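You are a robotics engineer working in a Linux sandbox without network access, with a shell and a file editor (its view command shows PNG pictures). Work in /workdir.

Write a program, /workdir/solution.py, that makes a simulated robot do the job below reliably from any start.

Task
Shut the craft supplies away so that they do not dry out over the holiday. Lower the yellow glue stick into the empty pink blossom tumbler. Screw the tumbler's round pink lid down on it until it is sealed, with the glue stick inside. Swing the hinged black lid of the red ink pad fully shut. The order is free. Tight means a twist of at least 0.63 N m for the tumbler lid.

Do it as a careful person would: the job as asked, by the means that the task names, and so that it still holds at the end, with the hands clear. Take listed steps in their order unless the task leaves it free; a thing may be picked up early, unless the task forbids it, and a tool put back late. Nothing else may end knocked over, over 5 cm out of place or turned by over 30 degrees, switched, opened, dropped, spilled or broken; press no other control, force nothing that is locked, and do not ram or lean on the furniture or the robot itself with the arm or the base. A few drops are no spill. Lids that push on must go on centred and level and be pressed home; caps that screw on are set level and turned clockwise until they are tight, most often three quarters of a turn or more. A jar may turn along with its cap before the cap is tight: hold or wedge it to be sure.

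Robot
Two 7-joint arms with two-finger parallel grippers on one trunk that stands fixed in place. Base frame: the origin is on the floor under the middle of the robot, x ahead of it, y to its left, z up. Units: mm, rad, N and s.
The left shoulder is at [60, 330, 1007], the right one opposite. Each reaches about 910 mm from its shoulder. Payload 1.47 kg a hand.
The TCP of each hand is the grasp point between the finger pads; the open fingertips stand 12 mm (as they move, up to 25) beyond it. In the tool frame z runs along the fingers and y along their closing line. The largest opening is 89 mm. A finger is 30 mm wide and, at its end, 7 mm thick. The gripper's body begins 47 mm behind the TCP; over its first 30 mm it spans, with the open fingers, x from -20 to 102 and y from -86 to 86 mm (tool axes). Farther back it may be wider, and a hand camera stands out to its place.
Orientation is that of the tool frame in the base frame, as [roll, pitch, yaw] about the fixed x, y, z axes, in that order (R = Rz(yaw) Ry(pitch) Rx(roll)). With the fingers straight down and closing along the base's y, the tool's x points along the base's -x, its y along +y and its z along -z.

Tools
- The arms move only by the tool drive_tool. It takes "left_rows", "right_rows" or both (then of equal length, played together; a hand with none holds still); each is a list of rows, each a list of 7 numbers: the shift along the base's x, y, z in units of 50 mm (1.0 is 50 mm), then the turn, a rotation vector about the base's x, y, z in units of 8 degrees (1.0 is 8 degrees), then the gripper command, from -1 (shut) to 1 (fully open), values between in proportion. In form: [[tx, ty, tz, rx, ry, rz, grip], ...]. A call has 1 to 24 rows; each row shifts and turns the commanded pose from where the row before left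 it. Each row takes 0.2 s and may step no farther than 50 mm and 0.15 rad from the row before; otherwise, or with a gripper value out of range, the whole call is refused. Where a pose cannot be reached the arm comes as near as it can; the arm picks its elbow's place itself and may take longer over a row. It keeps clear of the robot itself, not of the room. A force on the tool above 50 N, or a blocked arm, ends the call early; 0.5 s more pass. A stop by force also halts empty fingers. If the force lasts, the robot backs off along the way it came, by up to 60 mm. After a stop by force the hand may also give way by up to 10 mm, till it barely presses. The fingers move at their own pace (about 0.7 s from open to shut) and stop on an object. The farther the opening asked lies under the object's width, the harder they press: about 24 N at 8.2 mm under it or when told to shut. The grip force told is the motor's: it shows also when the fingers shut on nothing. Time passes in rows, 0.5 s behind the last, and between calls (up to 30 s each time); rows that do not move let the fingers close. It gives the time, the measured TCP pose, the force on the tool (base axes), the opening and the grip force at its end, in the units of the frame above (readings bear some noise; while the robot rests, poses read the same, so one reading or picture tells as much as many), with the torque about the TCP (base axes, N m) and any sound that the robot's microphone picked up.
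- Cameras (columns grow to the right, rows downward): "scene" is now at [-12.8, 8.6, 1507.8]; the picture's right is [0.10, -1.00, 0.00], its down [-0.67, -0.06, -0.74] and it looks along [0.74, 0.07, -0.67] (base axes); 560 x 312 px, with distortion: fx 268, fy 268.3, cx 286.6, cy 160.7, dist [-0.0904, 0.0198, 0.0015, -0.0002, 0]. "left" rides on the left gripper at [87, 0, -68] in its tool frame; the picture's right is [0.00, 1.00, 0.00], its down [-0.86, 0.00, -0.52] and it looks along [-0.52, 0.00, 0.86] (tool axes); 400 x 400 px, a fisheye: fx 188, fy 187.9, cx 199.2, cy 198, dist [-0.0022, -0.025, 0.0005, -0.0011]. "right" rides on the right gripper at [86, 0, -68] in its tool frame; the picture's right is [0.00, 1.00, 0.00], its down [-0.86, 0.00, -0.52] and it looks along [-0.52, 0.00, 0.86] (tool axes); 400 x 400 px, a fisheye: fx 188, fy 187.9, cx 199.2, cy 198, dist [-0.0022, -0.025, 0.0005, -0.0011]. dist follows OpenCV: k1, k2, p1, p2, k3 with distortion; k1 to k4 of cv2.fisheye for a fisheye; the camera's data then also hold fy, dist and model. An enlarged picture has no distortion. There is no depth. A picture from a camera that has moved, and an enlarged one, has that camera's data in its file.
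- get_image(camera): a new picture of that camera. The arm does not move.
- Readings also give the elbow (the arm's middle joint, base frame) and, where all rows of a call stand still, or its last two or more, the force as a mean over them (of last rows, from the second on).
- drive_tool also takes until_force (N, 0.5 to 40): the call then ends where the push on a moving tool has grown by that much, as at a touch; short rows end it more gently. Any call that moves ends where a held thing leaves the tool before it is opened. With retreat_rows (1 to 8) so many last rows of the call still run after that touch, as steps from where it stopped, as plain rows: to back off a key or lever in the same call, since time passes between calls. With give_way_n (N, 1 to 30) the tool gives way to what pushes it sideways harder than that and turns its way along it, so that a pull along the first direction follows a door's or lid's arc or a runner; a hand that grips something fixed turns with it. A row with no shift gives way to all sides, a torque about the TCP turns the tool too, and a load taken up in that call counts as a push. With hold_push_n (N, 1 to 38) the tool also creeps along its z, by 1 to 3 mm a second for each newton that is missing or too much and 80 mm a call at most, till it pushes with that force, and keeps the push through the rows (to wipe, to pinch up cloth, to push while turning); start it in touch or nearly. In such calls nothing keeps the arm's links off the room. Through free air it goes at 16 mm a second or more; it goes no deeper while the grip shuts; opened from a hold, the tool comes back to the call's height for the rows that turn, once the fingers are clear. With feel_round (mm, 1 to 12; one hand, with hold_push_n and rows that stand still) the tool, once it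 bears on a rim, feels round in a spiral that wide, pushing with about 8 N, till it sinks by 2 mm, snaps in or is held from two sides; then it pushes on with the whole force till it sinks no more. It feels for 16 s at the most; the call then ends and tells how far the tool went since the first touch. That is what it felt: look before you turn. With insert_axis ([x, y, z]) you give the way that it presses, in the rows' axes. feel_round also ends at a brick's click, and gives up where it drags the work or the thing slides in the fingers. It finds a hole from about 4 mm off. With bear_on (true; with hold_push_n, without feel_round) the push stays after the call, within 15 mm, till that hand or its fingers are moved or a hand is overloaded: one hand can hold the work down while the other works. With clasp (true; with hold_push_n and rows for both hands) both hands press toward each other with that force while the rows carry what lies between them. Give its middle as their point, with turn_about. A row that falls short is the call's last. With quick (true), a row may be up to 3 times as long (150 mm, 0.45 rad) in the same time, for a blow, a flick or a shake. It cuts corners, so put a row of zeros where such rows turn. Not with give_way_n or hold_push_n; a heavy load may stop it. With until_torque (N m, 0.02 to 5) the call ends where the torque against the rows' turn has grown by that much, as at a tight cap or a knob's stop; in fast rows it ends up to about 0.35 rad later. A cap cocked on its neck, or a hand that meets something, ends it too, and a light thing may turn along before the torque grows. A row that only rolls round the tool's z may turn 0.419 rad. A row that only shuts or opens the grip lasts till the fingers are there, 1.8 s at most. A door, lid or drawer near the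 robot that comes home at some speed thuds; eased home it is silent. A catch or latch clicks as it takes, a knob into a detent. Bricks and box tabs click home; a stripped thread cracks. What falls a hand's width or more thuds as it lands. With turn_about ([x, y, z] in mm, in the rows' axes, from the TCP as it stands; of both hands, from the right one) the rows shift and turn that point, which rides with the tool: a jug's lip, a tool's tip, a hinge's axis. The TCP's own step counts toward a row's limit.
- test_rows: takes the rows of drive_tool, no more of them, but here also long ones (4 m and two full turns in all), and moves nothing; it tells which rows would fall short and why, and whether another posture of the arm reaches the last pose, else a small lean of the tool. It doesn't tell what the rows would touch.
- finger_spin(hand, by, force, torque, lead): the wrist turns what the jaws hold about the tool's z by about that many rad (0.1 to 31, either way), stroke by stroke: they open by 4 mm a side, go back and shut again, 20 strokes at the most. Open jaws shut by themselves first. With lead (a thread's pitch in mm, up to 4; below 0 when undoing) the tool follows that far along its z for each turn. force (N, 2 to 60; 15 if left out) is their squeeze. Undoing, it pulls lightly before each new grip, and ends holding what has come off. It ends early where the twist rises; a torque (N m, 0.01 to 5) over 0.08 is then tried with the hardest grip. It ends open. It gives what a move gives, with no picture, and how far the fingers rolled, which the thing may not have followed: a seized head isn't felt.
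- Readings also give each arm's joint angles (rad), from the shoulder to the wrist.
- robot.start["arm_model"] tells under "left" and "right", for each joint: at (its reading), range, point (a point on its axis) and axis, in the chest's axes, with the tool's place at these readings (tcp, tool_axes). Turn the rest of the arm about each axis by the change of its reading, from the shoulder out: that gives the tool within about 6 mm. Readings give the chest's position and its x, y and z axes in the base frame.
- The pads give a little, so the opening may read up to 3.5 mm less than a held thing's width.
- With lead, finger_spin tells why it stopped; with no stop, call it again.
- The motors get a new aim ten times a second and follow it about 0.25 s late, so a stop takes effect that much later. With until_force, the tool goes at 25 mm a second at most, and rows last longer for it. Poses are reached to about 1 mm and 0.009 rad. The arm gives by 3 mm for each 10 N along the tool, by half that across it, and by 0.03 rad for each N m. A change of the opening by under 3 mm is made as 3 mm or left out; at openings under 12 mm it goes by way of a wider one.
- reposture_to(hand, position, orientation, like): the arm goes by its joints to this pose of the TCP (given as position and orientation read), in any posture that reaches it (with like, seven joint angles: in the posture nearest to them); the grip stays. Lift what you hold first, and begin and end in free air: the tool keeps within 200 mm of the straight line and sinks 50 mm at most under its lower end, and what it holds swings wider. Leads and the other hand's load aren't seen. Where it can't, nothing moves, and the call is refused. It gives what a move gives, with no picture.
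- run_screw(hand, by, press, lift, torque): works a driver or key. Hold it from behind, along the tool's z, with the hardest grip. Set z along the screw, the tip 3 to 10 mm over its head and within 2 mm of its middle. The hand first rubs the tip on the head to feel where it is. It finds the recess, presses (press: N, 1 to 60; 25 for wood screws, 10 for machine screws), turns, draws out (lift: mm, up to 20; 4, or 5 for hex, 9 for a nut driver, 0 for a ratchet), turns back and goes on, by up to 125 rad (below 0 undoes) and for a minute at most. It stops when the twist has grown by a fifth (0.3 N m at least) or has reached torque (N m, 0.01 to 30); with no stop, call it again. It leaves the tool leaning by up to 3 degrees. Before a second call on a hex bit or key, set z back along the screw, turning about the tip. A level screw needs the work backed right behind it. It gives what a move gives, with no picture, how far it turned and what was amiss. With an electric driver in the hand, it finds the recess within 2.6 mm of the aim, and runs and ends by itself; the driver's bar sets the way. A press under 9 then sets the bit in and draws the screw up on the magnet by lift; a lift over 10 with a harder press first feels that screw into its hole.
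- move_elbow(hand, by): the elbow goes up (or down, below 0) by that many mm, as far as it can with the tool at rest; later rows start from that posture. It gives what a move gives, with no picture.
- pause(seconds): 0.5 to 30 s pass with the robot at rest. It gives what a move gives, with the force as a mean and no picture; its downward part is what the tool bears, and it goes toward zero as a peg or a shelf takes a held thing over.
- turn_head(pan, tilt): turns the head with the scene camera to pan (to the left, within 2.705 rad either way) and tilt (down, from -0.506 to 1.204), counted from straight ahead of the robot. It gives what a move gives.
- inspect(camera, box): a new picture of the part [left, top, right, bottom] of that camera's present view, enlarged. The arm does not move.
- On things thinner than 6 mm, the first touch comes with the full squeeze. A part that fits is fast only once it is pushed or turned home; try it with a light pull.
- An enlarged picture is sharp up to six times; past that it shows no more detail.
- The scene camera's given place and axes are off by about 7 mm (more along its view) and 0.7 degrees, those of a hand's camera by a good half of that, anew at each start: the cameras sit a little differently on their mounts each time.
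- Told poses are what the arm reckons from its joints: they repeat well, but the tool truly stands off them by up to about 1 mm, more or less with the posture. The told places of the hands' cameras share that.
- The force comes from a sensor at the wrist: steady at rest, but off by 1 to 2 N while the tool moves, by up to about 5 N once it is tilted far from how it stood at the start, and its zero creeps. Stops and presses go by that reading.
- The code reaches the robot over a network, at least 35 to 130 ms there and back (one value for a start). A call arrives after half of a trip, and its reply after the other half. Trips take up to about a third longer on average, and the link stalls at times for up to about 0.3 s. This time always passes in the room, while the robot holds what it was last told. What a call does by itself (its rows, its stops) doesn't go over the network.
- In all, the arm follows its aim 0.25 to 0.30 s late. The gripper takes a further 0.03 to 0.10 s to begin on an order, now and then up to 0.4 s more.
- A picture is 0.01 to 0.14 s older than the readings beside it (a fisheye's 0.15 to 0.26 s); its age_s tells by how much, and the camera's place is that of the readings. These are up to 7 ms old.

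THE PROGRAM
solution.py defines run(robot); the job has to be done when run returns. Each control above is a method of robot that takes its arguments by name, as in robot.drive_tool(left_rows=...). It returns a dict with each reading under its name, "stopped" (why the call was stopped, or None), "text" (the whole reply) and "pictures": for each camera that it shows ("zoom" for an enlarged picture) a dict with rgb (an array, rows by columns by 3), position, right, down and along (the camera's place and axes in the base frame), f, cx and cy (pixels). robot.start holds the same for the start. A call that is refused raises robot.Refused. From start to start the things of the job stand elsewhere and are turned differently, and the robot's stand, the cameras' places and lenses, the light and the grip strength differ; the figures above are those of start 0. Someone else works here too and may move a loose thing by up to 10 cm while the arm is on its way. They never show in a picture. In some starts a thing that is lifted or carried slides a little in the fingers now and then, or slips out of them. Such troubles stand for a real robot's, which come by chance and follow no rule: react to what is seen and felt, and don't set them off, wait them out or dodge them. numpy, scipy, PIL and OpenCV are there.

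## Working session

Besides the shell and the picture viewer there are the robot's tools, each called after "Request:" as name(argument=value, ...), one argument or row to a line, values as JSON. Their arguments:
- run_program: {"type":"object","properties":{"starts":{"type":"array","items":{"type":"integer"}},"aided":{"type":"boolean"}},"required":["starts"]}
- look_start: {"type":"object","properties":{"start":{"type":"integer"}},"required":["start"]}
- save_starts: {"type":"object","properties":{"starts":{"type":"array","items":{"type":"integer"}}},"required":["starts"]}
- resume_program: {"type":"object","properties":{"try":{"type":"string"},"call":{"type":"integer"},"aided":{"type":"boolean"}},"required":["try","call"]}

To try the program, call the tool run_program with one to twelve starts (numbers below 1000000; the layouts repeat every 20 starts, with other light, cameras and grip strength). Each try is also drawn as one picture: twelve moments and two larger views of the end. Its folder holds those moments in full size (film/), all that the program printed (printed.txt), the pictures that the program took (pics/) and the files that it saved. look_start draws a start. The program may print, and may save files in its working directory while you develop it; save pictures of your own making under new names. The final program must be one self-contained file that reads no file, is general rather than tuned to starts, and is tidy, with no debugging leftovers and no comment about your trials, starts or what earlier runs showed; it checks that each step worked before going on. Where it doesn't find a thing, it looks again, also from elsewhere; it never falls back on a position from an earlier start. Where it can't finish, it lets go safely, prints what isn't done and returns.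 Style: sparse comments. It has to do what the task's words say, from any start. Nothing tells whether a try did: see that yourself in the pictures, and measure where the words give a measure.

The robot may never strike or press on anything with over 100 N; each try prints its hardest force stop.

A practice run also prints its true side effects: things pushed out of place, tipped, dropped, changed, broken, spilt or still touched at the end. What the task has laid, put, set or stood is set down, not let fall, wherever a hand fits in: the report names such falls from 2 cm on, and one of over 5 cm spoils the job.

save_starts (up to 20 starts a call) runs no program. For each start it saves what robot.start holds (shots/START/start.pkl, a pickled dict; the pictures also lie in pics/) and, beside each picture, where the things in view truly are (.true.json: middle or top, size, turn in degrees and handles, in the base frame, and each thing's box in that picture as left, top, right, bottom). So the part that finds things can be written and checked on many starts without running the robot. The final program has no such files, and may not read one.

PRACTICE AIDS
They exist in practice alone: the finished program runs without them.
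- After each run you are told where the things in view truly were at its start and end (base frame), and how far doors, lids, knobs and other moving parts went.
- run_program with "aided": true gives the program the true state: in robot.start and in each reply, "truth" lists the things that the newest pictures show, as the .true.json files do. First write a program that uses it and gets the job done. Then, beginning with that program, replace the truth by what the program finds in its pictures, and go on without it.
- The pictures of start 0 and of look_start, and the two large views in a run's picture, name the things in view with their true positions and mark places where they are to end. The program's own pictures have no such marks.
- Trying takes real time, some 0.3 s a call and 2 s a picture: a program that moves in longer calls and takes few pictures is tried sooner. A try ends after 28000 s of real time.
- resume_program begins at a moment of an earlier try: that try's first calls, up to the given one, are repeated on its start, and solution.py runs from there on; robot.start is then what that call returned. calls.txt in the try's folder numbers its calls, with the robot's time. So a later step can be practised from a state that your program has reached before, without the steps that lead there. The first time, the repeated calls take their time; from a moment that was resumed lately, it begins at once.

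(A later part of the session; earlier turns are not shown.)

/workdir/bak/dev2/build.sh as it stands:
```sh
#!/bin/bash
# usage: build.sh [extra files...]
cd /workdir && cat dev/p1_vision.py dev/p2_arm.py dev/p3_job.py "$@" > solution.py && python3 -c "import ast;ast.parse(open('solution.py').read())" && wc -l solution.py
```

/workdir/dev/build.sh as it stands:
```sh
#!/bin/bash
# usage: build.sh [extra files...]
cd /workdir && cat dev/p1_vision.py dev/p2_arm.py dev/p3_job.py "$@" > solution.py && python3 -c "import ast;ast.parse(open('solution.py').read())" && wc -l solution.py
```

```bash
cd /workdir && head -c 29000 dev/p3_job.py
```

```text
Grasp = namedtuple('Grasp', 'arm pose opening')
# What a hand holds: where it was seen, and the pose and opening that it was taken with.
Load = namedtuple('Load', 'sight pose opening')
WIDTHS = {'tumbler': 77.0, 'lid': 86.5, 'stick': 25.0, 'lying stick': 25.0}
BULK = {'tumbler': (RIM_R, RIM_Z), 'capped tumbler': (44, RIM_Z + 13), 'lid': (44, DESK + LID_H),
        'stick': (13, DESK + STICK_H), 'lying stick': (48, DESK + 25),
        'pad': (70, DESK + 80), 'shut pad': (60, PAD_TOP)}
# How near to a shoulder and how far from it each thing is handled well.
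SPANS = {'tumbler': (490, 678), 'lid': (490, 640), 'stick': (590, 770)}
# How high each thing is carried to another place on the desk.
SKIM = {'tumbler': 18.0, 'lid': 32.0, 'stick': 32.0}
OVER_REACH = 700.0
LEANS = np.arange(0, 0.86, 0.05)
HOVER = 65.0
LIFT = RIM_Z - DESK + 20
SEEN = 0.25


def clearance(poses, opening, things):
    """Least gap between the hand, taken as balls, and the things, taken as posts or boxes."""
    half = opening / 2
    side = np.array([(8, half + 3, 13, 9), (-8, half + 3, 13, 9), (0, half + 8, -13, 17),
                     (0, 62, -60, 24), (0, 25, -100, 40)])
    middle = [(78, 0, -80, 28), (0, 0, -150, 56), (0, 0, -200, 56), (0, 0, -260, 75)]
    balls = np.vstack([side, side * [1, -1, 1, 1], middle])
    centres = np.array([pose.p + balls[:, :3] @ frame(pose).T for pose in poses])
    gaps = [100.0]
    for thing in things:
        radius, top = BULK[thing.kind]
        off = (centres[..., :2] - thing.xy) @ axes_at(thing.yaw).T
        if thing.kind == 'shut pad':
            off, radius = np.maximum(abs(off) - [PAD_HINGE, PAD_SIDE], 0), 0
        aside = np.maximum(np.linalg.norm(off, axis=-1) - radius, 0)
        gaps.append((np.hypot(aside, np.maximum(centres[..., 2] - top, 0)) - balls[:, 3]).min())
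    return min(gaps)


def alike(a, b):
    return np.linalg.norm(a.p - b.p) < 25 and abs(a.yaw - b.yaw) + 3 * abs(a.lean - b.lean) < 0.5


def pose_with(point, offset, yaw, lean):
    """The pose that puts a point of the tool (`offset`, tool axes) on `point`."""
    pose = Pose(np.array(point, float), yaw, lean)
    return moved(pose, -frame(pose) @ offset)


def corner_pose(xy, z, yaw, lean):
    """The pose with the lower corner of the nearly shut fingertips over xy at height z."""
    return pose_with([*xy, z], [-15 if lean > 0.01 else 0, 0, 24.5], yaw, lean)


def aligned(arm, sight):
    """The yaw along a thing's axis that points away from the arm's shoulder."""
    ahead = arm.bearing(sight.xy)
    return ahead + wrap(2 * (sight.yaw - ahead)) / 2


def grasps(arm, sight):
    """Ways for one arm to take a thing from above, as (cost, pose, opening)."""
    ahead = arm.bearing(sight.xy)
    if sight.kind == 'lying stick':
        yaw = aligned(arm, sight)
        # Jaws that come at a slant turn the stick as they shut.
        for slant, nearer, lean in product((0.0, 0.3, -0.3, 0.6, -0.6), (0, 34), np.arange(0, 1.11, 0.1)):
            pose = corner_pose(sight.xy - nearer * heading(yaw), DESK + 3, yaw + slant, lean)
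            yield lean + abs(slant) + 0.01 * nearer, pose, 46 + 55 * abs(slant)
        return
    for turn in np.arange(-2.4, 2.41, 0.3):
        for lean in LEANS[:1 if abs(turn) > 1.0 else None]:
            z, offset, opening = {'tumbler': (RIM_Z - 20 + 4 * lean, 0, WIDE),
                                  'lid': (DESK + 4 + 12.7 * np.cos(lean) + 15 * np.sin(lean), 0, WIDE),
                                  'stick': (DESK + STICK_H - 11, 13, 56.0)}[sight.kind]
            yield lean + 0.1 * abs(turn), pose_with([*sight.xy, z], [0, 0, offset], ahead + turn, lean), opening


def end_grasps(arm, sight):
    """Ways to take the stick by one end, so that the other end can be lowered far."""
    if sight.kind == 'stick':
        yield from (way for way in grasps(arm, sight) if way[1].lean < 0.62)
    elif abs((yaw := aligned(arm, sight)) - arm.bearing(sight.xy)) < 1.1:
        yield abs(yaw - arm.bearing(sight.xy)), corner_pose(sight.xy - 30 * heading(yaw), DESK + 3, yaw, 0.96), 46.0


def entry(arm, stick, grip, xy):
    """The straightest pose in reach with the fingers and the held stick centred over the tumbler at xy."""
    if stick.kind == 'stick':
        foot, axis = np.r_[stick.xy, DESK], -UP
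    else:
        axis = np.r_[heading(grip.yaw), 0]
        foot = np.r_[stick.xy, DESK + STICK_R] + STICK_H / 2 * axis
    foot, axis = (foot - grip.p) @ frame(grip) * [1, 0, 1], axis @ frame(grip)
    across = STICK_R * np.array([axis[2], 0, -axis[0]])
    outline = np.array([[-15, 0, 25], [15, 0, 25], [-15, 0, -24], [15, 0, -24], foot - across, foot + across])
    tilt, options = np.arctan2(axis[0], axis[2]), []
    for lean in np.arange(-0.35, 0.46, 0.025):
        ahead, _, up = frame(Pose(None, 0.0, lean)) @ outline.T
        for turn in np.arange(-2.4, 2.41, 0.3) if np.ptp(ahead) < 60 else ():
            yaw = arm.bearing(xy) + turn
            p = np.r_[xy - (ahead.max() + ahead.min()) / 2 * heading(yaw), RIM_Z + 16 - up[-2:].min()]
            options.append((max(abs(lean), abs(lean + tilt)) + 0.05 * abs(turn), Pose(p, yaw, lean)))
    return next((pose for _, pose in sorted(options, key=lambda o: o[0]) if arm.reaches(pose)), None)


class Job:
    def __init__(self, robot):
        self.robot = robot
        self.right, self.left = Arm(robot, 'right'), Arm(robot, 'left')
        self.arms = (self.right, self.left)
        self.kinds = {'tumbler': ['tumbler'], 'stick': ['stick', 'lying stick'], 'lid': ['lid'], 'pad': ['pad']}
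        self.scene, self.skew, self.things = None, np.zeros(2), {}
        self.refuted = {name: [] for name in self.kinds}
        self.trying, self.failed = [], []
        self.pushed_pad, self.turned = None, 0.0

    # Seeing

    def scene_view(self, pan=0.0, tilt=0.85):
        self.robot.turn_head(pan=pan, tilt=tilt)
        pic = self.robot.start['pictures']['scene']
        rows, columns = pic['rgb'].shape[:2]
        box = np.array([pic['cx'], pic['cy']] * 2) + pic['f'] * np.array([-0.52, -0.29, 0.52, 0.29])
        box = [int(v) for v in np.clip(box, 0, [columns, rows] * 2)]
        zoom = self.robot.inspect(camera='scene', box=box)['pictures']['zoom']
        return View(zoom, mount=np.r_[self.skew, np.zeros(4)])

    def other_views(self):
        self.clear_hands()
        for pan, tilt in ((0.35, 0.9), (-0.35, 0.9), (0.0, 0.65)):
            yield self.scene_view(pan, tilt)
        for arm in self.arms:
            arm.move(Pose(np.array([620.0, 60 * arm.side, 1040]), -0.3 * arm.side, 0.5))
            view = arm.view()
            arm.park()
            yield view

    def spot(self, view, name):
        """A thing, if it shows within reach and not where a closer look has already missed it."""
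        if name != 'tumbler' and self.things['tumbler']:
            view.ignore_tumbler(self.things['tumbler'].xy)
        sights = (view.find(kind, np.array([660.0, 0]), (300, 520), 4.0) for kind in self.kinds[name])
        if name == 'tumbler':
            sights = [max(sights, key=lambda s: s.score)]
        for sight in sights:
            if sight.score > SEEN and all(np.linalg.norm(sight.xy - xy) > 25 for xy in self.refuted[name]):
                return sight
        return None

    def survey(self):
        self.clear_hands()
        self.scene = self.scene_view()
        for name in self.kinds:
            self.things[name] = self.spot(self.scene, name)
        if self.things['pad'] is None and self.pushed_pad:
            sight = self.scene.find('shut pad', self.pushed_pad.xy, 120, 4.0)
            self.things['pad'] = sight if sight.score > SEEN else None
        if self.things['tumbler'] and self.things['tumbler'].kind == 'capped tumbler':
            self.things['lid'] = None

    def need(self, name):
        """The rough place of a thing, looking from elsewhere if the survey missed it."""
        if self.things[name] is None:
            self.things[name] = next(filter(None, (self.spot(v, name) for v in self.other_views())), None)
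        if self.things[name] is None:
            self.refuted[name].clear()
            raise Trouble(f'the {name} is nowhere to be seen')
        return self.things[name]

    def others(self, name):
        return [t for n, t in self.things.items() if t and n != name]

    def look(self, arm, name, close=False):
        """Find a thing again in a hand's camera, round ones to the millimetre."""
        near = self.things[name]
        kinds = self.kinds[name] if name == 'stick' else [TOPS.get(near.kind, near.kind)]
        view = arm.view(close)
        # From above, the cap of a lying stick also passes for a standing one.
        sight = max((view.find(kind, near.xy, 40 if close else 110) for kind in kinds),
                    key=lambda s: s.score * (1 + 0.55 * (s.kind == 'lying stick') + 0.15 * (s.kind == near.kind)))
        found = sight.score > SEEN
        if found and sight.kind in CIRCLES:
            xy, _, agree = fit_circle([(view, view.outline(sight))], sight, view.mount)
            sight, found = near._replace(xy=xy), agree > 0.4
        if not found:
            self.refuted[name].append(near.xy)
            raise Trouble(f'the {name} is not where it was seen')
        self.things[name] = sight
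        return sight

    def calibrate(self, arm):
        """Learn how the camera sits on the hand by rolling it over the tumbler."""
        tumbler, base, looks = self.things['tumbler'], arm.pose, []
        for roll in (1.5, -1.5, 0.0):
            arm.move(base._replace(roll=roll))
            view = arm.view(close=True)
            sight = view.find(TOPS[tumbler.kind], tumbler.xy, 30)
            looks.append((view, view.outline(sight)))
        _, mount, agree = fit_circle(looks, sight, np.zeros(6), calibrate=True)
        if agree < 0.5 or np.linalg.norm(mount[:3]) > 18:
            raise Trouble('the views of the tumbler disagree')
        arm.mount = mount

    def close_in(self, name, plan, arm):
        """Hover over a thing until two looks agree on its place, and give the grasp for it."""
        rough = self.things[name]
        _, pose, arm.opening = plan(rough, [arm])
        self.trying = [(arm, pose)]
        arm.fly(at_height(backed(pose, HOVER), TRAVEL_Z))
        sight = self.look(arm, name)
        off = sight.xy - rough.xy
        if sight.kind == rough.kind != 'lying stick' and np.linalg.norm(off) > 22:
            if np.linalg.norm(self.skew + off) < 45:
                self.skew = self.skew + off
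            raise Trouble(f'the {name} is not where it was seen')
        for _ in range(4):
            _, pose, arm.opening = plan(sight, [arm])
            hover = backed(pose, HOVER)
            if abs(hover.yaw - arm.pose.yaw) + abs(hover.lean - arm.pose.lean) > 0.15:
                arm.fly(at_height(hover, TRAVEL_Z))
            arm.move(at_height(hover, max(arm.pose.p[2], hover.p[2])), hover, until_force=10.0)
            if name == 'tumbler' and arm.mount is None:
                self.calibrate(arm)
            last, sight = sight, self.look(arm, name, close=name != 'pad')
            if sight.kind != last.kind:
                arm.move(at_height(hover, TRAVEL_Z))
            elif np.linalg.norm(sight.xy - last.xy) < (7 if name == 'stick' else 4):
                self.refuted[name].clear()
                return Grasp(arm, moved(pose, np.r_[sight.xy - last.xy, 0]), arm.opening)
        raise Trouble(f'the {name} does not stay in one place')

    # Handling

    def planner(self, name, ways=grasps, then=lambda arm, sight, pose: True, others=None):
        """Chooses the clearest grasp after which the work can go on, as `then` tells."""
        def plan(sight, arms):
            best, least = None, np.inf
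            for arm in arms:
                for cost, pose, opening in ways(arm, sight):
                    failures = sum(a is arm and alike(p, pose) for a, p in self.failed)
                    uncalibrated = arm.mount is None and name in ('tumbler', 'lid')
                    cost += 0.2 * failures + 0.02 * arm.side + 0.15 * uncalibrated
                    hover = backed(pose, HOVER)
                    if cost < least and failures < 3 and arm.reaches(pose, at_height(hover, TRAVEL_Z)):
                        gap = clearance([pose, hover], opening, others or self.others(name))
                        cost += 0.03 * max(0, 20 - gap)
                        if gap > 0 and cost < least and then(arm, sight, pose):
                            best, least = Grasp(arm, pose, opening), cost
            if best is None:
                raise OutOfReach(f'no hand can get at the {name}')
            return best
        return plan

    def approach(self, name, plan, arms):
        """Close in on a thing with the best arm, the other one out of the way."""
        arm = plan(self.need(name), arms).arm
        self.clear_hands(but=arm)
        return self.close_in(name, plan, arm)

    def take(self, name, grasp):
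        arm, pose, opening = grasp
        sight = self.things[name]
        arm.move(backed(pose, 45))
        if not arm.ease_in(pose, 2.5, tries=6 if name == 'lid' else 1):
            raise Trouble(f'the fingers met the {name} too early')
        if abs(arm.fingers(0.0) - WIDTHS[sight.kind]) > 4:
            arm.fingers(opening)
            raise Trouble(f'the {name} is not between the fingers')
        arm.load = Load(sight, arm.pose._replace(p=arm.read('position')), opening)
        self.trying = []

    @staticmethod
    def let_go(arm, opening):
        arm.fingers(opening)
        arm.load = None

    def set_down(self, arm, pose):
        """Carry the held thing level to above `pose`, lower it on to the desk and open."""
        arm.move(at_height(pose, arm.pose.p[2]), step=20.0)
        if not arm.touch(moved(pose, -10 * UP), 3.0):
            raise Trouble('there is nothing to set the thing down on')
        self.let_go(arm, arm.load.opening)

    def free_places(self, name, misfit):
        """The thing as it would be at each bare place with a free way to it, the best first."""
        def hidden(xy, by):
            """By how many mm xy lies behind the thing, for the scene camera, if that stood at `by`."""
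            eye = self.scene.place
            return radius - off_way(xy, by, by + (by - eye[:2]) * (top - DESK) / (eye[2] - top))

        thing = self.things[name]
        radius, top = BULK[thing.kind]
        grid = np.moveaxis(np.mgrid[300:960:5.0, -450:450:5.0], 0, -1)
        bare = self.scene.colour('wood', grid, DESK)
        bare[hidden(grid, thing.xy) > -20] = 1
        # The desk's front shows below its edge, so the patch reaches further towards the robot.
        side = int(radius + 10) // 5
        bare = cv2.blur(bare, (2 * side + 1, 2 * side + 11), anchor=(side, side + 10))
        grid, bare = grid[::3, ::3], bare[::3, ::3]
        cost = np.linalg.norm(grid - thing.xy, axis=-1) + 10 * misfit(grid) + 4000 * np.maximum(0.98 - bare, 0)
        free = bare > 0.9
        for other in self.others(name):
            cost = cost + 3 * np.maximum(hidden(other.xy, grid) + BULK[other.kind][0], 0)
            if BULK[other.kind][1] > DESK + SKIM[name] - 5:
                room = min(radius + BULK[other.kind][0] + 15, np.linalg.norm(other.xy - thing.xy))
                short = np.maximum(room - off_way(other.xy, thing.xy, grid), 0)
                cost, free = cost + 30 * short, free & (short < 12)
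        return [thing._replace(xy=xy) for xy in grid[free][cost[free].argsort()]]

    def awkward(self, name, arm, xy, spare):
        """By how many mm a thing at xy is too far, too near or too crowded for an arm to work on."""
        bounds = [(arm.distance(xy), *SPANS[name])]
        if name == 'tumbler':
            bounds.append((self.left.distance(xy), 540, 830))
        room = 95 if name == 'lid' else 75
        bounds += [(np.linalg.norm(t.xy - xy, axis=-1), BULK[t.kind][0] + room, np.inf) for t in self.others(name)]
        return sum(np.maximum(np.maximum(low - d, d - high) + spare, 0) for d, low, high in bounds)

    def shift(self, name, places):
        """Carry a thing just above the desk to the first of the places that a hand can bring it to."""
        def goal(sight, pose):
            turn = place.yaw - pose.yaw if sight.kind == 'lying stick' else 0.0
            offset = Rotation.from_rotvec(turn * UP).apply(pose.p - np.r_[sight.xy, 0])
            return Pose(np.r_[place.xy, 0] + offset, pose.yaw + turn, pose.lean)

        def carried(arm, sight, pose):
            way = [moved(p, SKIM[name] * UP) for p in between(pose, goal(sight, pose), 8)]
            return arm.reaches(*way) and clearance(way + [goal(sight, pose)], 46.0, self.others(name)) > 0

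        for place in islice(places, 40):
            try:
                grasp = self.approach(name, self.planner(name, grasps, carried), self.arms)
            except OutOfReach:
                continue
            arm = grasp.arm
            empty = arm.rest()[0, 2]
            self.take(name, grasp)
            arm.move(moved(grasp.pose, SKIM[name] * UP))
            if name == 'tumbler' and empty - arm.rest()[0, 2] < 1.0:
                raise Trouble('the hand does not bear the weight of the tumbler')
            self.set_down(arm, goal(self.things[name], grasp.pose))
            return True
        return False

    def make_room(self, name):
        """Shift the tumbler out of the way of the hand that is to take a thing."""
        low = [t for t in self.others(name) if t is not self.things['tumbler']]
        _, pose, _ = self.planner(name, others=low)(self.things[name], self.arms)
        wrist = backed(pose, 330).p[:2]
        self.shift('tumbler', self.free_places('tumbler', lambda xy: (
            np.maximum(160 - off_way(xy, wrist, pose.p[:2]), 0) + self.too_far(xy, 16))))

    def unhandy(self, xy, spare):
        return self.awkward('tumbler', self.right, xy, spare)

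    def too_far(self, xy, spare):
        """By how many mm the tumbler at xy is too far for either hand to put the stick in."""
        return np.maximum(np.minimum(self.right.distance(xy), self.left.distance(xy)) - OVER_REACH + spare, 0)

    def get_at(self, name, plan, arms):
        """The grasp for a thing; where there is none, shift the thing or the tumbler and begin again."""
        def handy_places():
            places = self.free_places(name, lambda xy: np.min([self.awkward(name, a, xy, 16) for a in arms], axis=0))
            for place, arm in product(places[:300], arms):
                place = place._replace(yaw=arm.bearing(place.xy))
                with suppress(OutOfReach):
                    for error in 10 * AROUND[::18]:
                        plan(place._replace(xy=place.xy + error), [arm])
                    yield place

        with suppress(OutOfReach):
            return self.approach(name, plan, arms)
        if not self.shift(name, handy_places()):
            self.make_room(name)
        raise Trouble(f'room had to be made for taking the {name}')

    def ready_tumbler(self, misfit):
        """Have the tumbler where it fits the work, and measure it there."""
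        for spare in (0, -8):
            tumbler = self.need('tumbler')
            if tumbler.kind == 'tumbler' and misfit(tumbler.xy, spare) > 0:
                self.shift('tumbler', self.free_places('tumbler', lambda xy: misfit(xy, 16)))
                self.survey()
                self.need('tumbler')
            elif spare:
                return tumbler
            self.measure_tumbler()
        return self.things['tumbler']

    def measure_tumbler(self):
        def over(arm, sight):
            p = np.r_[sight.xy, BULK[sight.kind][1] - 8]
            for turn, lean in product((0.0, 0.6, -0.6), LEANS):
                yield lean + 0.2 * abs(turn), Pose(p, arm.bearing(p) + turn, lean), WIDE

        self.close_in('tumbler', self.planner('tumbler', over), self.right)
        self.trying = []
        return self.things['tumbler']

    def clear_hands(self, but=None):
        """Put back whatever is held, let go and park."""
        for arm in self.arms:
            if arm is but:
                continue
            if arm.load and arm.read('width') > 15:
                self.put_back(arm)
            if arm.opening < 15:
                self.let_go(arm, arm.load.opening if arm.load else WIDE)
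            arm.park()

    def put_back(self, arm):
        sight, pose, _ = arm.load
        if sight.kind == 'tumbler' or arm.pose.p[2] < pose.p[2] + 20:
            pose = at_height(arm.pose, pose.p[2])
        else:
            arm.touch(at_height(arm.pose, max(arm.pose.p[2], pose.p[2] + LIFT) + 1), 20.0)
        self.set_down(arm, pose)

    # The ink pad

    def shut_pad(self):
        def behind(arm, sight):
            yaw = aligned(arm, sight)
            for lean in LEANS[:None if np.cos(yaw - sight.yaw) > 0 else 1]:
                yield lean, corner_pose(sight.xy - 10 * heading(sight.yaw), DESK + 50, yaw, lean), 36.0

        def tip_at(pose, along, z):
            return moved(pose, np.r_[(along + 10) * heading(self.things['pad'].yaw), z - 50])

        def sweep(pose):
            start, end = (47, -14) if pose.lean < 0.01 else (32 + 32 * np.tan(pose.lean), -22)
            return [tip_at(pose, PAD_HINGE + start, z) for z in (100, 50)] + [tip_at(pose, end, 50)]

        self.survey()
        plan = self.planner('pad', behind, lambda arm, sight, pose: arm.reaches(*sweep(pose)))
        arm, pose, _ = self.approach('pad', plan, self.arms)
        pad = self.things['pad']
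        above, low, front = sweep(pose)
        if pad.kind == 'pad':
            arm.move(at_height(above, max(above.p[2], arm.pose.p[2])), above)
            if arm.touch(low, 5.0):
                raise Trouble('the fingers met the lid of the ink pad')
            self.pushed_pad = pad
        clicks = arm.clicks
        arm.move(front, step=12.0)
        if not arm.touch(at_height(front, front.p[2] - 44), 8.0):
            raise Trouble('the lid of the ink pad was not under the fingers')
        for force in (16.0, 26.0, 36.0):
            if arm.clicks > clicks or not arm.touch(moved(arm.pose, -30 * UP), force):
                break
        arm.move(backed(pose, HOVER))
        if arm.view().find('pad', pad.xy, 60).score > 0.1:
            raise Trouble('the ink pad is still open')
        self.trying = []

    # The glue stick

    def stick_shows_inside(self):
        """Look straight down into the tumbler, whose steel lining the stick tints yellow."""
        arm, xy = self.right, self.things['tumbler'].xy
        poses = [pose_with([*xy, TRAVEL_Z + 68], [86, 0, -68], arm.bearing(xy), lean) for lean in LEANS[:10]]
        arm.opening = WIDE
        arm.fly(next(filter(arm.reaches, poses), poses[-1]))
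        view = arm.view()
        mouth = view.find('mouth', xy, 20)
        if mouth.score < SEEN:
            raise Trouble('the tumbler is not where it was seen')
        return (view.sample(view.blue, (mouth.xy + ring(0, 30))[None], RIM_Z) < -0.05).mean() > 0.1

    def stow_stick(self):
        self.survey()
        if self.things['stick'] is None:
            self.need('tumbler')
            self.measure_tumbler()
            if self.stick_shows_inside():
                return
        standing = self.need('stick').kind == 'stick'
        xy = self.ready_tumbler(self.unhandy if standing else self.too_far).xy
        plan = self.planner('stick', end_grasps, lambda arm, sight, pose: (
            arm.reaches(at_height(pose, RIM_Z + 115)) and entry(arm, sight, pose, xy)))
        arm, _, _ = grasp = self.get_at('stick', plan, self.arms)
        self.take('stick', grasp)
        over = entry(arm, arm.load.sight, arm.load.pose, xy)
        if over is None:
            raise Trouble('the stick cannot be brought over the tumbler')
        way = [at_height(arm.pose, over.p[2]), over]
        if not arm.reaches(*between(*way, 8)):
            # The hand turns nearer to the shoulder.
            turned = moved(over, np.r_[min(630 - arm.distance(xy), 0) * heading(arm.bearing(xy)), 0])
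            way[1:1] = [way[0]._replace(p=turned.p), turned]
        arm.move(*way)
        mouth = arm.view().find('mouth', xy, 60)
        if mouth.score < 0.25 or np.linalg.norm(mouth.xy - xy) > 12:
            raise Trouble('the tumbler is not under the stick')
        if not arm.ease_in(moved(over, -28 * UP), 0.005, tries=1):
            raise Trouble('the stick met the rim')
        arm.move(at_height(over, RIM_Z + 5))
        arm.touch(at_height(over, RIM_Z - 40), 3.0)
        arm.move(moved(arm.pose, 2 * UP))
        self.let_go(arm, 30.0)
        arm.move(at_height(arm.pose, TRAVEL_Z), step=25.0)
        self.clear_hands(but=self.right)
        if not self.stick_shows_inside():
            raise Trouble('the stick does not show in the tumbler')

    # The lid

    def hold_tumbler(self):
        arm, xy, others = self.left, self.things['tumbler'].xy, self.others('tumbler')
        options = [pose_with([*xy, DESK + 57], [0, 0, 5], arm.bearing(xy) + turn, np.pi / 2)
                   for turn in (0.35, 0.15, 0.55, 0.0)]
        hold = max(options, key=lambda p: min(10, clearance([p, backed(p, 55), backed(p, 110)], WIDE, others)))
        self.clear_hands()
        arm.reposture(Pose(np.array([560.0, 150, 1050]), 0.1, np.pi / 2), [0.6, 0.5, 0.1, 1.9, -2.6, 1.2, 2.8])
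        out = backed(hold, 110)
        arm.move(at_height(out, 1000), out, backed(hold, 60), step=35.0)
        if arm.touch(hold, 4.0) > 3 or abs(arm.fingers(0.0) - 71) > 4:
            raise Trouble('the left hand did not get hold of the tumbler')

    def lay_lid(self):
        arm, xy = self.right, self.things['tumbler'].xy
        plan = self.planner('lid', grasps, lambda arm, sight, pose: arm.reaches(
            moved(pose, LIFT * UP), moved(pose, np.r_[xy - sight.xy, LIFT])))
        self.take('lid', self.get_at('lid', plan, [arm]))
        self.kinds['tumbler'] = ['capped tumbler', 'tumbler']
        lid, pose, _ = arm.load
        # Shutting centres the lid between the fingers, but not along their width.
        ahead = heading(pose.yaw)
        over = moved(pose, np.r_[xy - pose.p[:2] - ahead * (ahead @ (lid.xy - pose.p[:2])), LIFT])
        arm.move(at_height(arm.pose, over.p[2]), over)
        if not arm.ease_in(moved(over, -40 * UP), 18.0, tries=12):
            raise Trouble('the lid does not go over the neck')
        if arm.pose.p[2] < over.p[2] - 39.5:
            raise Trouble('the tumbler is not under the lid')
        self.let_go(arm, WIDE)
        self.things.update(lid=None, tumbler=self.things['tumbler']._replace(kind='capped tumbler'))
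        self.turned = 0.0
        arm.move(backed(arm.pose, 40), step=15.0)

    def grip_lid(self, xy, z):
        """Take the lid on the tumbler with the wrist wound back; give the idle torque reading."""
        arm = self.right
        above = Pose(np.r_[xy, RIM_Z + 42], arm.bearing(xy) + 2.6, 0.0)
        arm.move(at_height(arm.pose, max(arm.pose.p[2], above.p[2])), step=15.0)
        arm.move(above)
        if not arm.ease_in(at_height(above, z), 2.5, tries=6):
            raise Trouble('the fingers do not get round the lid')
        idle = arm.rest()[1, 2]
        if abs(arm.fingers(0.0) - WIDTHS['lid']) > 2.5:
            raise Trouble('the lid is not between the fingers')
        return idle

    def turn_lid(self):
        """Turn clockwise under a light push for one stroke; tell if the twist rose."""
        arm, start = self.right, self.right.pose.yaw
        step = 0.1 if self.turned < 1 else 0.05
        count = int((start - arm.bearing(arm.pose.p) + 1.9) / step)
        stopped = arm.play([arm.row(turn=-step * UP)] * count, hold_push_n=6.0, until_torque=0.25)
        arm.resync()
        self.turned += start - arm.pose.yaw
        return bool(stopped)

    def tighten_lid(self, idle):
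        """Turn on in small steps, pressing the tumbler to the desk, until well past tight; give the twist."""
        arm, twist = self.right, 0.0
        end = max(arm.pose.yaw - 1.2, arm.bearing(arm.pose.p) - 2.8)
        while twist < 1.32 * TIGHT and arm.pose.yaw > end:
            arm.twist(-0.035, hold_push_n=12.0)
            twist = max(twist, arm.read('ft_torque')[2] - idle)
        return twist

    def screw_lid(self):
        arm, xy, z = self.right, self.things['tumbler'].xy, RIM_Z + 6
        for _ in range(6):
            idle = self.grip_lid(xy, z)
            if self.turn_lid():
                if self.turned < np.pi:
                    arm.twist(arm.bearing(xy) + 2.8 - arm.pose.yaw)
                    self.turned = 0.0
                elif (twist := self.tighten_lid(idle)) > 1.08 * TIGHT:
                    arm.fingers(WIDE)
                    print(f'The lid took {np.degrees(self.turned):.0f} degrees and {twist:.2f} N m.')
                    return
            arm.fingers(WIDE)
            xy, z = arm.pose.p[:2], RIM_Z + 3
        raise Trouble('the lid does not get t
```

```bash
cd /workdir && tail -c +29001 dev/p3_job.py
```

```text
ight')

    def seal(self):
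        self.survey()
        if self.ready_tumbler(self.unhandy).kind == 'tumbler':
            self.lay_lid()
        self.hold_tumbler()
        self.measure_tumbler()
        self.screw_lid()
        self.survey()
        if self.need('tumbler').kind != 'capped tumbler':
            raise Trouble('the lid does not show on the tumbler')

    def attempt(self, step, tries=12):
        for _ in range(tries):
            try:
                step()
                return True
            except (Trouble, self.robot.Refused) as trouble:
                print(f'{step.__name__}: {trouble}')
                self.failed, self.trying = self.failed + self.trying, []
        return False


def run(robot):
    job = Job(robot)
    done = {'shutting the ink pad': job.attempt(job.shut_pad),
            'stowing the glue stick': job.attempt(job.stow_stick)}
    done['sealing the tumbler'] = done['stowing the glue stick'] and job.attempt(job.seal)
    done['clearing the hands'] = job.attempt(job.clear_hands)
    missing = [name for name, ok in done.items() if not ok]
    print('Not done: ' + ', '.join(missing) if missing else 'All done.')
```

```bash
cd /workdir && dev/build.sh dev/trace.py && cat dev/lg.sh dev/sum.sh && ls | head -50
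```

```text
1130 solution.py
#!/bin/bash
# lg.sh run_dir [full]
f=/workdir/runs/$1/log.txt
if [ -z "$2" ]; then grep -v "  #" $f | cut -c1-330; else sed -E 's/ q \[[^]]*\]//' $f | cut -c1-220; fi
#!/bin/bash
# sum.sh prefix : short summary of each try
for r in /workdir/runs/$1*; do f=$r/log.txt; echo "== $(basename $r) calls=$(grep -c . $r/calls.txt) feel=$(grep -c "until_force': 5.0.*stopped" $f) press=$(grep -E "until_force': (8|16|26|36)" $f | grep -c .) click=$(grep -c 'heard: click' $f) other=$(grep -o 'heard: [a-z ,]*' $f | grep -v click | tr '\n' ';')"; grep -E "PRINT|place|entry|Traceback" $f | cut -c1-150 | grep -v "All done"; done
bak
dev
pics
runs
shots
solution.py
start0
```

Request:
run_program(
  starts=[2084,2168],
  aided=true,
)

```text
start 2084: the program ran to its end; ended at 251 s after 142 calls; force stops 0; side effects: none; picture: runs/043_start2084/film.png
truly, at the start (base frame, mm): glue stick middle [720.0, -30.0, 788.0], turned -90.0 degrees; tumbler top [740.0, -150.0, 744.0], turned -90.0 degrees; blossom tumbler middle [740.0, -150.0, 811.0], turned -90.0 degrees; ink pad lid middle [734.0, 100.0, 784.0], turned to 100.6 degrees (shut 0.0, open 180.0)
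truly, at the end (base frame, mm): glue stick middle [685.0, -168.0, 792.0], turned -107.0 degrees; tumbler top [690.0, -166.0, 744.0], turned -96.0 degrees; blossom tumbler middle [690.0, -166.0, 811.0], turned -96.0 degrees; ink pad lid middle [684.0, 100.0, 755.0], turned to -0.0 degrees (shut 0.0, open 180.0); tumbler lid middle [690.0, -166.0, 880.0], turned -85.0 degrees; brown gel pen tip middle [871.0, -396.0, 746.0], slid to -0.0 (shut 0.0, open 4.0); rose highlighter cap middle [891.0, -364.0, 746.0], turned -83.0 degrees; pale pink highlighter cap middle [894.0, -379.0, 745.0], turned -82.0 degrees; coral felt pen cap middle [895.0, -345.0, 746.0], turned -87.0 degrees
truly, parts that move: ink pad lid turns from 0 (shut) to 180 (open) degrees: 100.6 at the start, -0 to 100.6 on the way, -0 at the end; left desk drawer slides from 0 (shut) to 330 (open) mm: 0 at the start, 0 to 0 on the way, 0 at the end; brown gel pen tip slides from 0 (shut) to 4 (open) mm: -0 at the start, -0 to -0 on the way, -0 at the end; brown gel pen clip turns from 0 (shut) to 12 (open) degrees: -0 at the start, -0 to -0 on the way, -0 at the end
The lid took 341 degrees and 0.92 N m.
All done.

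start 2168: the program ran to its end; ended at 321 s after 180 calls; force stops 0; side effects: none; picture: runs/043_start2168/film.png
truly, at the start (base frame, mm): glue stick middle [720.0, 170.0, 788.0], turned -90.0 degrees; tumbler top [740.0, 50.0, 744.0], turned -90.0 degrees; blossom tumbler middle [740.0, 50.0, 811.0], turned -90.0 degrees; ink pad lid middle [734.0, 300.0, 784.0], turned to 100.6 degrees (shut 0.0, open 180.0)
truly, at the end (base frame, mm): glue stick middle [613.0, 35.0, 792.0], turned -130.0 degrees; tumbler top [616.0, 32.0, 744.0], turned -113.0 degrees; blossom tumbler middle [616.0, 32.0, 811.0], turned -113.0 degrees; ink pad lid middle [685.0, 300.0, 755.0], turned to -0.0 degrees (shut 0.0, open 180.0); ink pad middle [686.0, 300.0, 747.0], turned -90.0 degrees; tumbler lid middle [616.0, 32.0, 880.0], turned -102.0 degrees; lilac puffy sticker middle [865.0, 358.0, 741.0], turned -90.0 degrees; rose puffy sticker middle [895.0, 382.0, 741.0], turned -90.0 degrees; sticker sheet middle [900.0, 370.0, 740.0], turned -90.0 degrees; raised right page middle [955.0, -427.0, 786.0], its own corners [[843.0, -383.0, 753.0], [864.0, -508.0, 802.0], [1066.0, -477.0, 802.0], [1048.0, -351.0, 753.0]], 96% lying open
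truly, parts that move: ink pad lid turns from 0 (shut) to 180 (open) degrees: 100.6 at the start, -0 to 100.6 on the way, -0 at the end; left desk drawer slides from 0 (shut) to 330 (open) mm: 0 at the start, 0 to 0 on the way, 0 at the end; kitchen scale tare button slides from 0 (shut) to 2 (open) mm: -0 at the start, -0 to -0 on the way, -0 at the end; brown gel pen tip slides from 0 (shut) to 4 (open) mm: -0 at the start, -0 to -0 on the way, -0 at the end; brown gel pen clip turns from 0 (shut) to 12 (open) degrees: -0 at the start, -0 to -0 on the way, -0 at the end
stow_stick: the tumbler is not where it was seen
The lid took 339 degrees and 0.88 N m.
All done.
```

```bash
cd /workdir && dev/lg.sh 043_start2168 full | tail -60; echo; dev/lg.sh 043_start2084 | cut -c1-220
```

```text
 213.5   #124 r driv 2  [615.0, 31.3, 951.5] [3.14, 0.0, 1.18] F [0.3, 0.4, 0.1] Tz 0.0 w 88.8 0.2 
 217.3   #125 r driv 16  [614.6, 31.8, 923.2] [3.14, 0.0, -3.11] F [0.4, 0.3, 0.1] Tz 0.0 w 88.8 0.1 
 218.4   #126 r driv 1  [615.7, 31.3, 923.5] [3.14, -0.0, -3.1] F [0.2, 0.3, 0.2] Tz 0.0 w 88.8 0.1 
 219.4   #127 r driv 2  [615.8, 31.2, 923.7] [3.14, -0.0, -3.1] F [0.4, 0.4, 0.1] Tz 0.0 w 88.8 0.0 
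 223.1   #128 r driv 15 {'until_force': 5.0} [615.7, 31.4, 888.6] [3.14, -0.0, -3.1] F [0.2, 0.3, 0.2] Tz 0.01 w 88.8 0.0 
 224.2   #129 r driv 2  [615.6, 31.3, 888.6] [3.14, -0.0, -3.1] F [0.1, 0.3, 0.2] Tz 0.01 w 88.8 0.1 
 225.7   #130 r driv 1  [615.7, 31.7, 889.1] [3.14, -0.0, -3.1] F [0.0, 0.8, 2.2] Tz 0.0 w 86.7 22.5 
 231.6   #131 r driv 24 {'hold_push_n': 6.0, 'until_torque': 0.25} [615.6, 31.6, 887.4] [3.14, -0.0, 0.78] F [-0.8, 0.0, 5.6] Tz 0.09 w 86.7 22.0 
 236.5   #132 r driv 21 {'hold_push_n': 6.0, 'until_torque': 0.25} [615.8, 31.9, 886.2] [3.14, -0.0, -1.32] F [-1.2, 1.6, 6.0] Tz 0.09 w 86.7 22.0 
 237.7   #133 r driv 1  [615.8, 31.6, 886.0] [3.14, -0.0, -1.32] F [0.2, 0.3, 0.3] Tz 0.01 w 88.8 0.1 
 239.2   #134 r driv 4  [616.0, 30.7, 920.3] [3.14, -0.0, -1.32] F [0.2, 0.5, 0.2] Tz 0.0 w 88.8 0.2 
 240.0   #135 r driv 1  [615.6, 32.2, 923.7] [-3.14, -0.0, -1.32] F [0.2, 0.4, 0.1] Tz 0.0 w 88.8 0.1 
 245.5   #136 r driv 24  [615.4, 32.3, 923.7] [-3.14, 0.0, 1.94] F [0.3, 0.4, 0.2] Tz 0.0 w 88.8 0.0 
 248.2   #137 r driv 10  [616.0, 32.3, 923.8] [-3.14, 0.0, -3.11] F [0.1, 0.4, 0.3] Tz 0.0 w 88.8 0.1 
 249.2   #138 r driv 2  [615.9, 32.4, 923.8] [3.14, 0.0, -3.12] F [0.1, 0.5, 0.3] Tz 0.0 w 88.8 0.2 
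 253.0   #139 r driv 15 {'until_force': 5.0} [615.8, 32.9, 885.9] [3.14, 0.0, -3.12] F [0.2, 0.4, 0.3] Tz 0.01 w 88.8 0.2 
 254.1   #140 r driv 2  [615.7, 33.0, 886.0] [-3.14, 0.0, -3.11] F [0.2, 0.5, 0.3] Tz 0.01 w 88.8 0.0 
 256.1   #141 r driv 1  [616.1, 32.1, 886.5] [-3.14, 0.0, -3.12] F [0.5, 0.0, 2.5] Tz 0.0 w 86.7 21.3 
 261.5   #142 r driv 24 {'hold_push_n': 6.0, 'until_torque': 0.25} [615.9, 31.8, 885.6] [-3.14, 0.0, 1.98] F [-1.1, -2.0, 5.7] Tz 0.09 w 86.7 22.1 
 263.4   #143 r driv 24 {'hold_push_n': 6.0, 'until_torque': 0.25} [615.8, 31.5, 885.4] [-3.14, 0.0, 1.75] F [0.0, 0.0, 1.3] Tz -0.09 w 86.7 21.2 stopped in row 6 (
 264.8   #144 r driv 4 {'hold_push_n': 12.0} [615.9, 32.0, 885.4] [-3.14, 0.0, 1.74] F [-3.5, -3.1, 12.4] Tz 0.37 w 86.7 22.0 
 266.3   #145 r driv 4 {'hold_push_n': 12.0} [616.0, 32.1, 885.3] [-3.14, 0.0, 1.7] F [-3.7, -3.0, 12.3] Tz 0.5 w 86.7 22.1 
 267.7   #146 r driv 4 {'hold_push_n': 12.0} [616.0, 32.2, 885.3] [-3.14, -0.0, 1.68] F [-3.5, -2.8, 11.3] Tz 0.61 w 86.7 21.6 
 269.2   #147 r driv 4 {'hold_push_n': 12.0} [616.1, 32.5, 885.1] [3.14, -0.0, 1.64] F [-3.4, -3.3, 11.9] Tz 0.68 w 86.7 21.4 
 270.6   #148 r driv 4 {'hold_push_n': 12.0} [616.5, 33.0, 885.0] [3.14, -0.0, 1.61] F [-3.4, -3.3, 12.2] Tz 0.7 w 86.7 21.3 
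 272.1   #149 r driv 4 {'hold_push_n': 12.0} [616.2, 33.2, 885.0] [3.14, 0.0, 1.57] F [-2.5, -2.9, 11.7] Tz 0.75 w 86.7 21.7 
 273.6   #150 r driv 4 {'hold_push_n': 12.0} [616.4, 33.7, 884.7] [3.14, -0.0, 1.54] F [-3.5, -2.5, 11.7] Tz 0.72 w 86.7 21.6 
 275.0   #151 r driv 4 {'hold_push_n': 12.0} [615.7, 33.1, 883.6] [-3.14, -0.0, 1.5] F [-2.9, -2.6, 11.2] Tz 0.73 w 86.7 21.4 
 276.5   #152 r driv 4 {'hold_push_n': 12.0} [615.5, 33.6, 882.4] [3.14, -0.0, 1.47] F [-2.7, -1.0, 11.6] Tz 0.64 w 86.7 22.1 
 277.9   #153 r driv 4 {'hold_push_n': 12.0} [615.4, 33.7, 881.5] [-3.14, 0.0, 1.43] F [-3.0, -1.4, 11.8] Tz 0.62 w 86.7 22.0 
 279.4   #154 r driv 4 {'hold_push_n': 12.0} [615.7, 33.9, 880.5] [3.14, -0.0, 1.39] F [-3.1, -1.5, 12.0] Tz 0.5 w 86.7 22.1 
 280.9   #155 r driv 4 {'hold_push_n': 12.0} [615.8, 33.8, 879.6] [-3.14, -0.0, 1.36] F [-2.8, -1.2, 11.8] Tz 0.5 w 86.3 21.2 
 282.3   #156 r driv 4 {'hold_push_n': 12.0} [615.8, 34.1, 878.7] [3.14, -0.0, 1.32] F [-3.0, -1.7, 11.9] Tz 0.49 w 86.1 20.0 
 283.8   #157 r driv 4 {'hold_push_n': 12.0} [615.8, 34.4, 878.2] [-3.14, -0.01, 1.29] F [-2.4, -0.6, 11.5] Tz 0.74 w 86.1 19.6 
 285.2   #158 r driv 4 {'hold_push_n': 12.0} [616.0, 34.5, 877.8] [-3.14, 0.0, 1.26] F [-2.6, -1.1, 12.6] Tz 0.8 w 86.1 19.9 
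 286.7   #159 r driv 4 {'hold_push_n': 12.0} [616.4, 34.4, 877.5] [3.14, -0.01, 1.23] F [-0.6, 0.2, 11.7] Tz 0.8 w 86.3 19.7 
 288.1   #160 r driv 4 {'hold_push_n': 12.0} [616.4, 33.9, 877.3] [3.14, -0.01, 1.18] F [-1.8, -0.8, 12.3] Tz 0.68 w 86.3 20.0 
 289.6   #161 r driv 4 {'hold_push_n': 12.0} [616.5, 34.0, 877.2] [3.14, -0.01, 1.15] F [-1.3, -0.8, 12.0] Tz 0.69 w 86.3 20.2 
 291.1   #162 r driv 4 {'hold_push_n': 12.0} [616.5, 34.1, 877.2] [3.14, -0.0, 1.12] F [-1.5, -1.2, 12.0] Tz 0.56 w 86.3 20.1 
 292.5   #163 r driv 4 {'hold_push_n': 12.0} [616.7, 34.1, 877.2] [3.14, -0.01, 1.08] F [-0.9, -0.5, 11.4] Tz 0.51 w 86.3 20.0 
 294.0   #164 r driv 4 {'hold_push_n': 12.0} [616.6, 34.3, 877.1] [3.14, -0.01, 1.04] F [-1.8, -1.0, 12.1] Tz 0.49 w 86.3 19.9 
 295.4   #165 r driv 4 {'hold_push_n': 12.0} [616.6, 33.9, 877.1] [3.14, -0.01, 1.0] F [-1.9, -1.4, 12.1] Tz 0.42 w 86.3 20.4 
 296.9   #166 r driv 4 {'hold_push_n': 12.0} [616.6, 34.0, 877.0] [3.14, -0.01, 0.96] F [-2.1, -1.2, 12.1] Tz 0.28 w 86.3 20.3 
 298.3   #167 r driv 4 {'hold_push_n': 12.0} [616.9, 34.0, 877.0] [3.14, -0.01, 0.92] F [-1.4, -1.1, 11.7] Tz 0.23 w 86.3 19.7 
 299.8   #168 r driv 4 {'hold_push_n': 12.0} [617.1, 33.9, 876.9] [3.14, -0.01, 0.9] F [0.6, -0.3, 11.1] Tz 0.31 w 86.3 20.3 
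 301.2   #169 r driv 4 {'hold_push_n': 12.0} [617.1, 33.6, 876.8] [3.14, -0.01, 0.87] F [0.9, 0.1, 11.0] Tz 0.54 w 86.3 20.2 
 302.7   #170 r driv 4 {'hold_push_n': 12.0} [617.0, 33.3, 876.6] [3.14, -0.0, 0.83] F [-2.6, -2.1, 12.3] Tz 0.67 w 86.3 20.0 
 304.1   #171 r driv 4 {'hold_push_n': 12.0} [616.9, 33.4, 876.4] [3.14, -0.01, 0.81] F [-0.2, -1.2, 11.4] Tz 0.89 w 86.3 19.7 
 304.1 tight 0.88 idle 0.01 turned 338.97707056119185
 306.4   #172 r driv 1  [616.7, 33.5, 876.3] [3.14, -0.01, 0.82] F [0.3, 0.6, 0.0] Tz 0.01 w 88.8 0.1 
 306.4 PRINT The lid took 339 degrees and 0.88 N m.
 307.8   #173 r driv 4  [615.8, 32.1, 931.6] [-3.14, 0.0, 0.78] F [0.4, 0.4, -0.2] Tz -0.01 w 88.8 0.0 
 308.9   #174 r driv 2  [615.7, 31.7, 949.7] [-3.13, 0.0, 0.77] F [0.3, 0.5, 0.1] Tz 0.0 w 88.8 0.1 
 312.3   #175 r driv 10  [620.7, -400.0, 1079.9] [-3.14, 0.0, 0.0] F [0.4, 0.4, -0.2] Tz 0.0 w 88.8 0.0 
 313.4   #176 l driv 1  [609.0, 31.4, 796.9] [2.09, -1.57, 0.9] F [1.2, -1.8, 5.3] Tz 0.24 w 88.8 0.1 
 316.2   #177 l driv 11  [499.5, 47.6, 1050.2] [-0.42, -1.57, -2.88] F [1.5, -1.6, 5.1] Tz 0.21 w 88.8 0.0 
 320.2   #178 l repo 0  [620.1, 399.5, 1079.9] [-3.14, -0.0, 0.0] F [-0.1, 0.6, 0.7] Tz 0.0 w 88.8 0.0 
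 321.3 survey capped tumbler [624.  36.] s=0.80 err=[8. 4.] | None | None | shut pad [688. 296.] s=0.97 yaw=0 err=[ 2. -4.] skew [25.5  7.6] padlid -0.0 truelid [[616.0, 32.0, 880.0], 0] truestick [[613.0, 35.0, 792.0], 
 321.3 PRINT All done.
 321.3 END cpu 8.5

   7.8 survey tumbler [ 748. -164.] s=0.91 err=[  8. -14.] | stick [736. -44.] s=0.84 err=[ 16. -14.] | lid [ 708. -312.] s=0.90 err=[  8. -12.] | pad [690.  90.] s=0.84 yaw=-2 skew [0. 0.] padlid 100.6 truelid [[700.0, 
  12.3 look left high pad [682.  96.] s=0.77 yaw=-2 err=[-2. -4.]
  18.2 look left high pad [684.  96.] s=0.74 yaw=0 err=[ 0. -4.]
  18.2 grasp pad left [682.5  96.1 817.4] yaw -0.03 lean 0.25 open 36
  37.5 survey tumbler [ 748. -164.] s=0.92 err=[  8. -14.] | stick [736. -44.] s=0.83 err=[ 16. -14.] | lid [ 708. -312.] s=0.89 err=[  8. -12.] | shut pad [694.  88.] s=0.98 yaw=0 err=[  9. -12.] skew [0. 0.] padlid -0.
  41.1    fit mouth score 1.00 agree 0.99 [ 740.2 -147.7]
  41.1 look right high tumbler [ 740.2 -147.7] s=0.92 err=[0.2 2.3]
  49.6    fit mouth score 1.00 agree 0.87 [ 740.  -150.6]
  49.6 mount right [-1.4  2.5  1.5 -0.  -0.1 -0. ]
  49.6    fit mouth score 1.00 agree 0.84 [ 739.8 -150.6]
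  49.6 look right close tumbler [ 739.8 -150.6] s=0.92 err=[-0.2 -0.6]
  49.6 grasp tumbler right [ 739.8 -150.6  862.4] yaw 0.26 lean 0.10 open 89
  65.5 place right [ 690.  -165.   862.4]
  69.7 survey tumbler [ 696. -176.] s=0.90 err=[  6. -11.] | stick [736. -44.] s=0.83 err=[ 16. -14.] | lid [ 708. -312.] s=0.90 err=[  8. -12.] | shut pad [694.  88.] s=0.98 yaw=0 err=[  9. -12.] skew [0. 0.] padlid -0.
  74.4    fit mouth score 1.00 agree 0.83 [ 690.7 -165.2]
  74.4 look right high tumbler [ 690.7 -165.2] s=0.90 err=[ 0.7 -0.2]
  78.2    fit mouth score 1.00 agree 0.86 [ 690.4 -165.4]
  78.2 look right close tumbler [ 690.4 -165.4] s=0.90 err=[ 0.4 -0.4]
  78.2 grasp tumbler right [ 690.4 -165.4  874. ] yaw 0.26 lean 0.00 open 89
  81.5 look right high stick [718. -32.] s=0.83 err=[-2. -2.]
  87.6 look right close stick [720. -32.] s=0.77 err=[ 0. -2.]
  87.6 grasp stick right [717.1 -33.3 838.6] yaw 0.43 lean 0.25 open 56
 117.8 survey tumbler [ 696. -176.] s=0.90 err=[  6. -11.] | None | lid [ 708. -312.] s=0.90 err=[  8. -12.] | shut pad [692.  88.] s=0.98 yaw=0 err=[  7. -12.] skew [0. 0.] padlid -0.0 truelid [[700.0, -300.0, 751.0], 0
 121.3    fit mouth score 1.00 agree 0.80 [ 691.1 -164.1]
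 121.3 look right high tumbler [ 691.1 -164.1] s=0.90 err=[1.1 0.9]
 123.5    fit mouth score 0.99 agree 0.78 [ 690.1 -165.2]
 123.5 look right close tumbler [ 690.1 -165.2] s=0.90 err=[ 0.1 -0.2]
 123.5 grasp tumbler right [ 690.1 -165.2  874. ] yaw 0.26 lean 0.00 open 89
 126.3    fit lid score 1.00 agree 0.99 [ 700.9 -300.4]
 126.3 look right high lid [ 700.9 -300.4] s=0.90 err=[ 0.9 -0.4]
 134.9    fit lid score 0.99 agree 0.99 [ 699.3 -301.1]
 134.9 look right close lid [ 699.3 -301.1] s=0.90 err=[-0.7 -1.1]
 134.9 grasp lid right [ 699.3 -301.1  756.7] yaw 0.65 lean 0.00 open 89
 173.7    fit cap score 0.90 agree 0.73 [ 690.1 -167.2]
 173.7 look right high capped tumbler [ 690.1 -167.2] s=0.90 err=[ 0.1 -0.2]
 175.2    fit cap score 0.90 agree 0.77 [ 690. -167.]
 175.2 look right close capped tumbler [ 690. -167.] s=0.90 err=[-0. -1.]
 175.2 grasp tumbler right [ 690. -167.  887.] yaw 0.25 lean 0.00 open 89
 236.2 tight 0.92 idle 0.0 turned 340.95474704461776
 238.0 PRINT The lid took 341 degrees and 0.92 N m.
 250.6 survey capped tumbler [ 700. -180.] s=0.70 err=[ 10. -14.] | None | None | shut pad [694.  88.] s=0.98 yaw=0 err=[  9. -12.] skew [0. 0.] padlid -0.0 truelid [[690.0, -166.0, 880.0], 0] truestick [[685.0, -168.0, 
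 250.6 PRINT All done.
 250.6 END cpu 7.2
```

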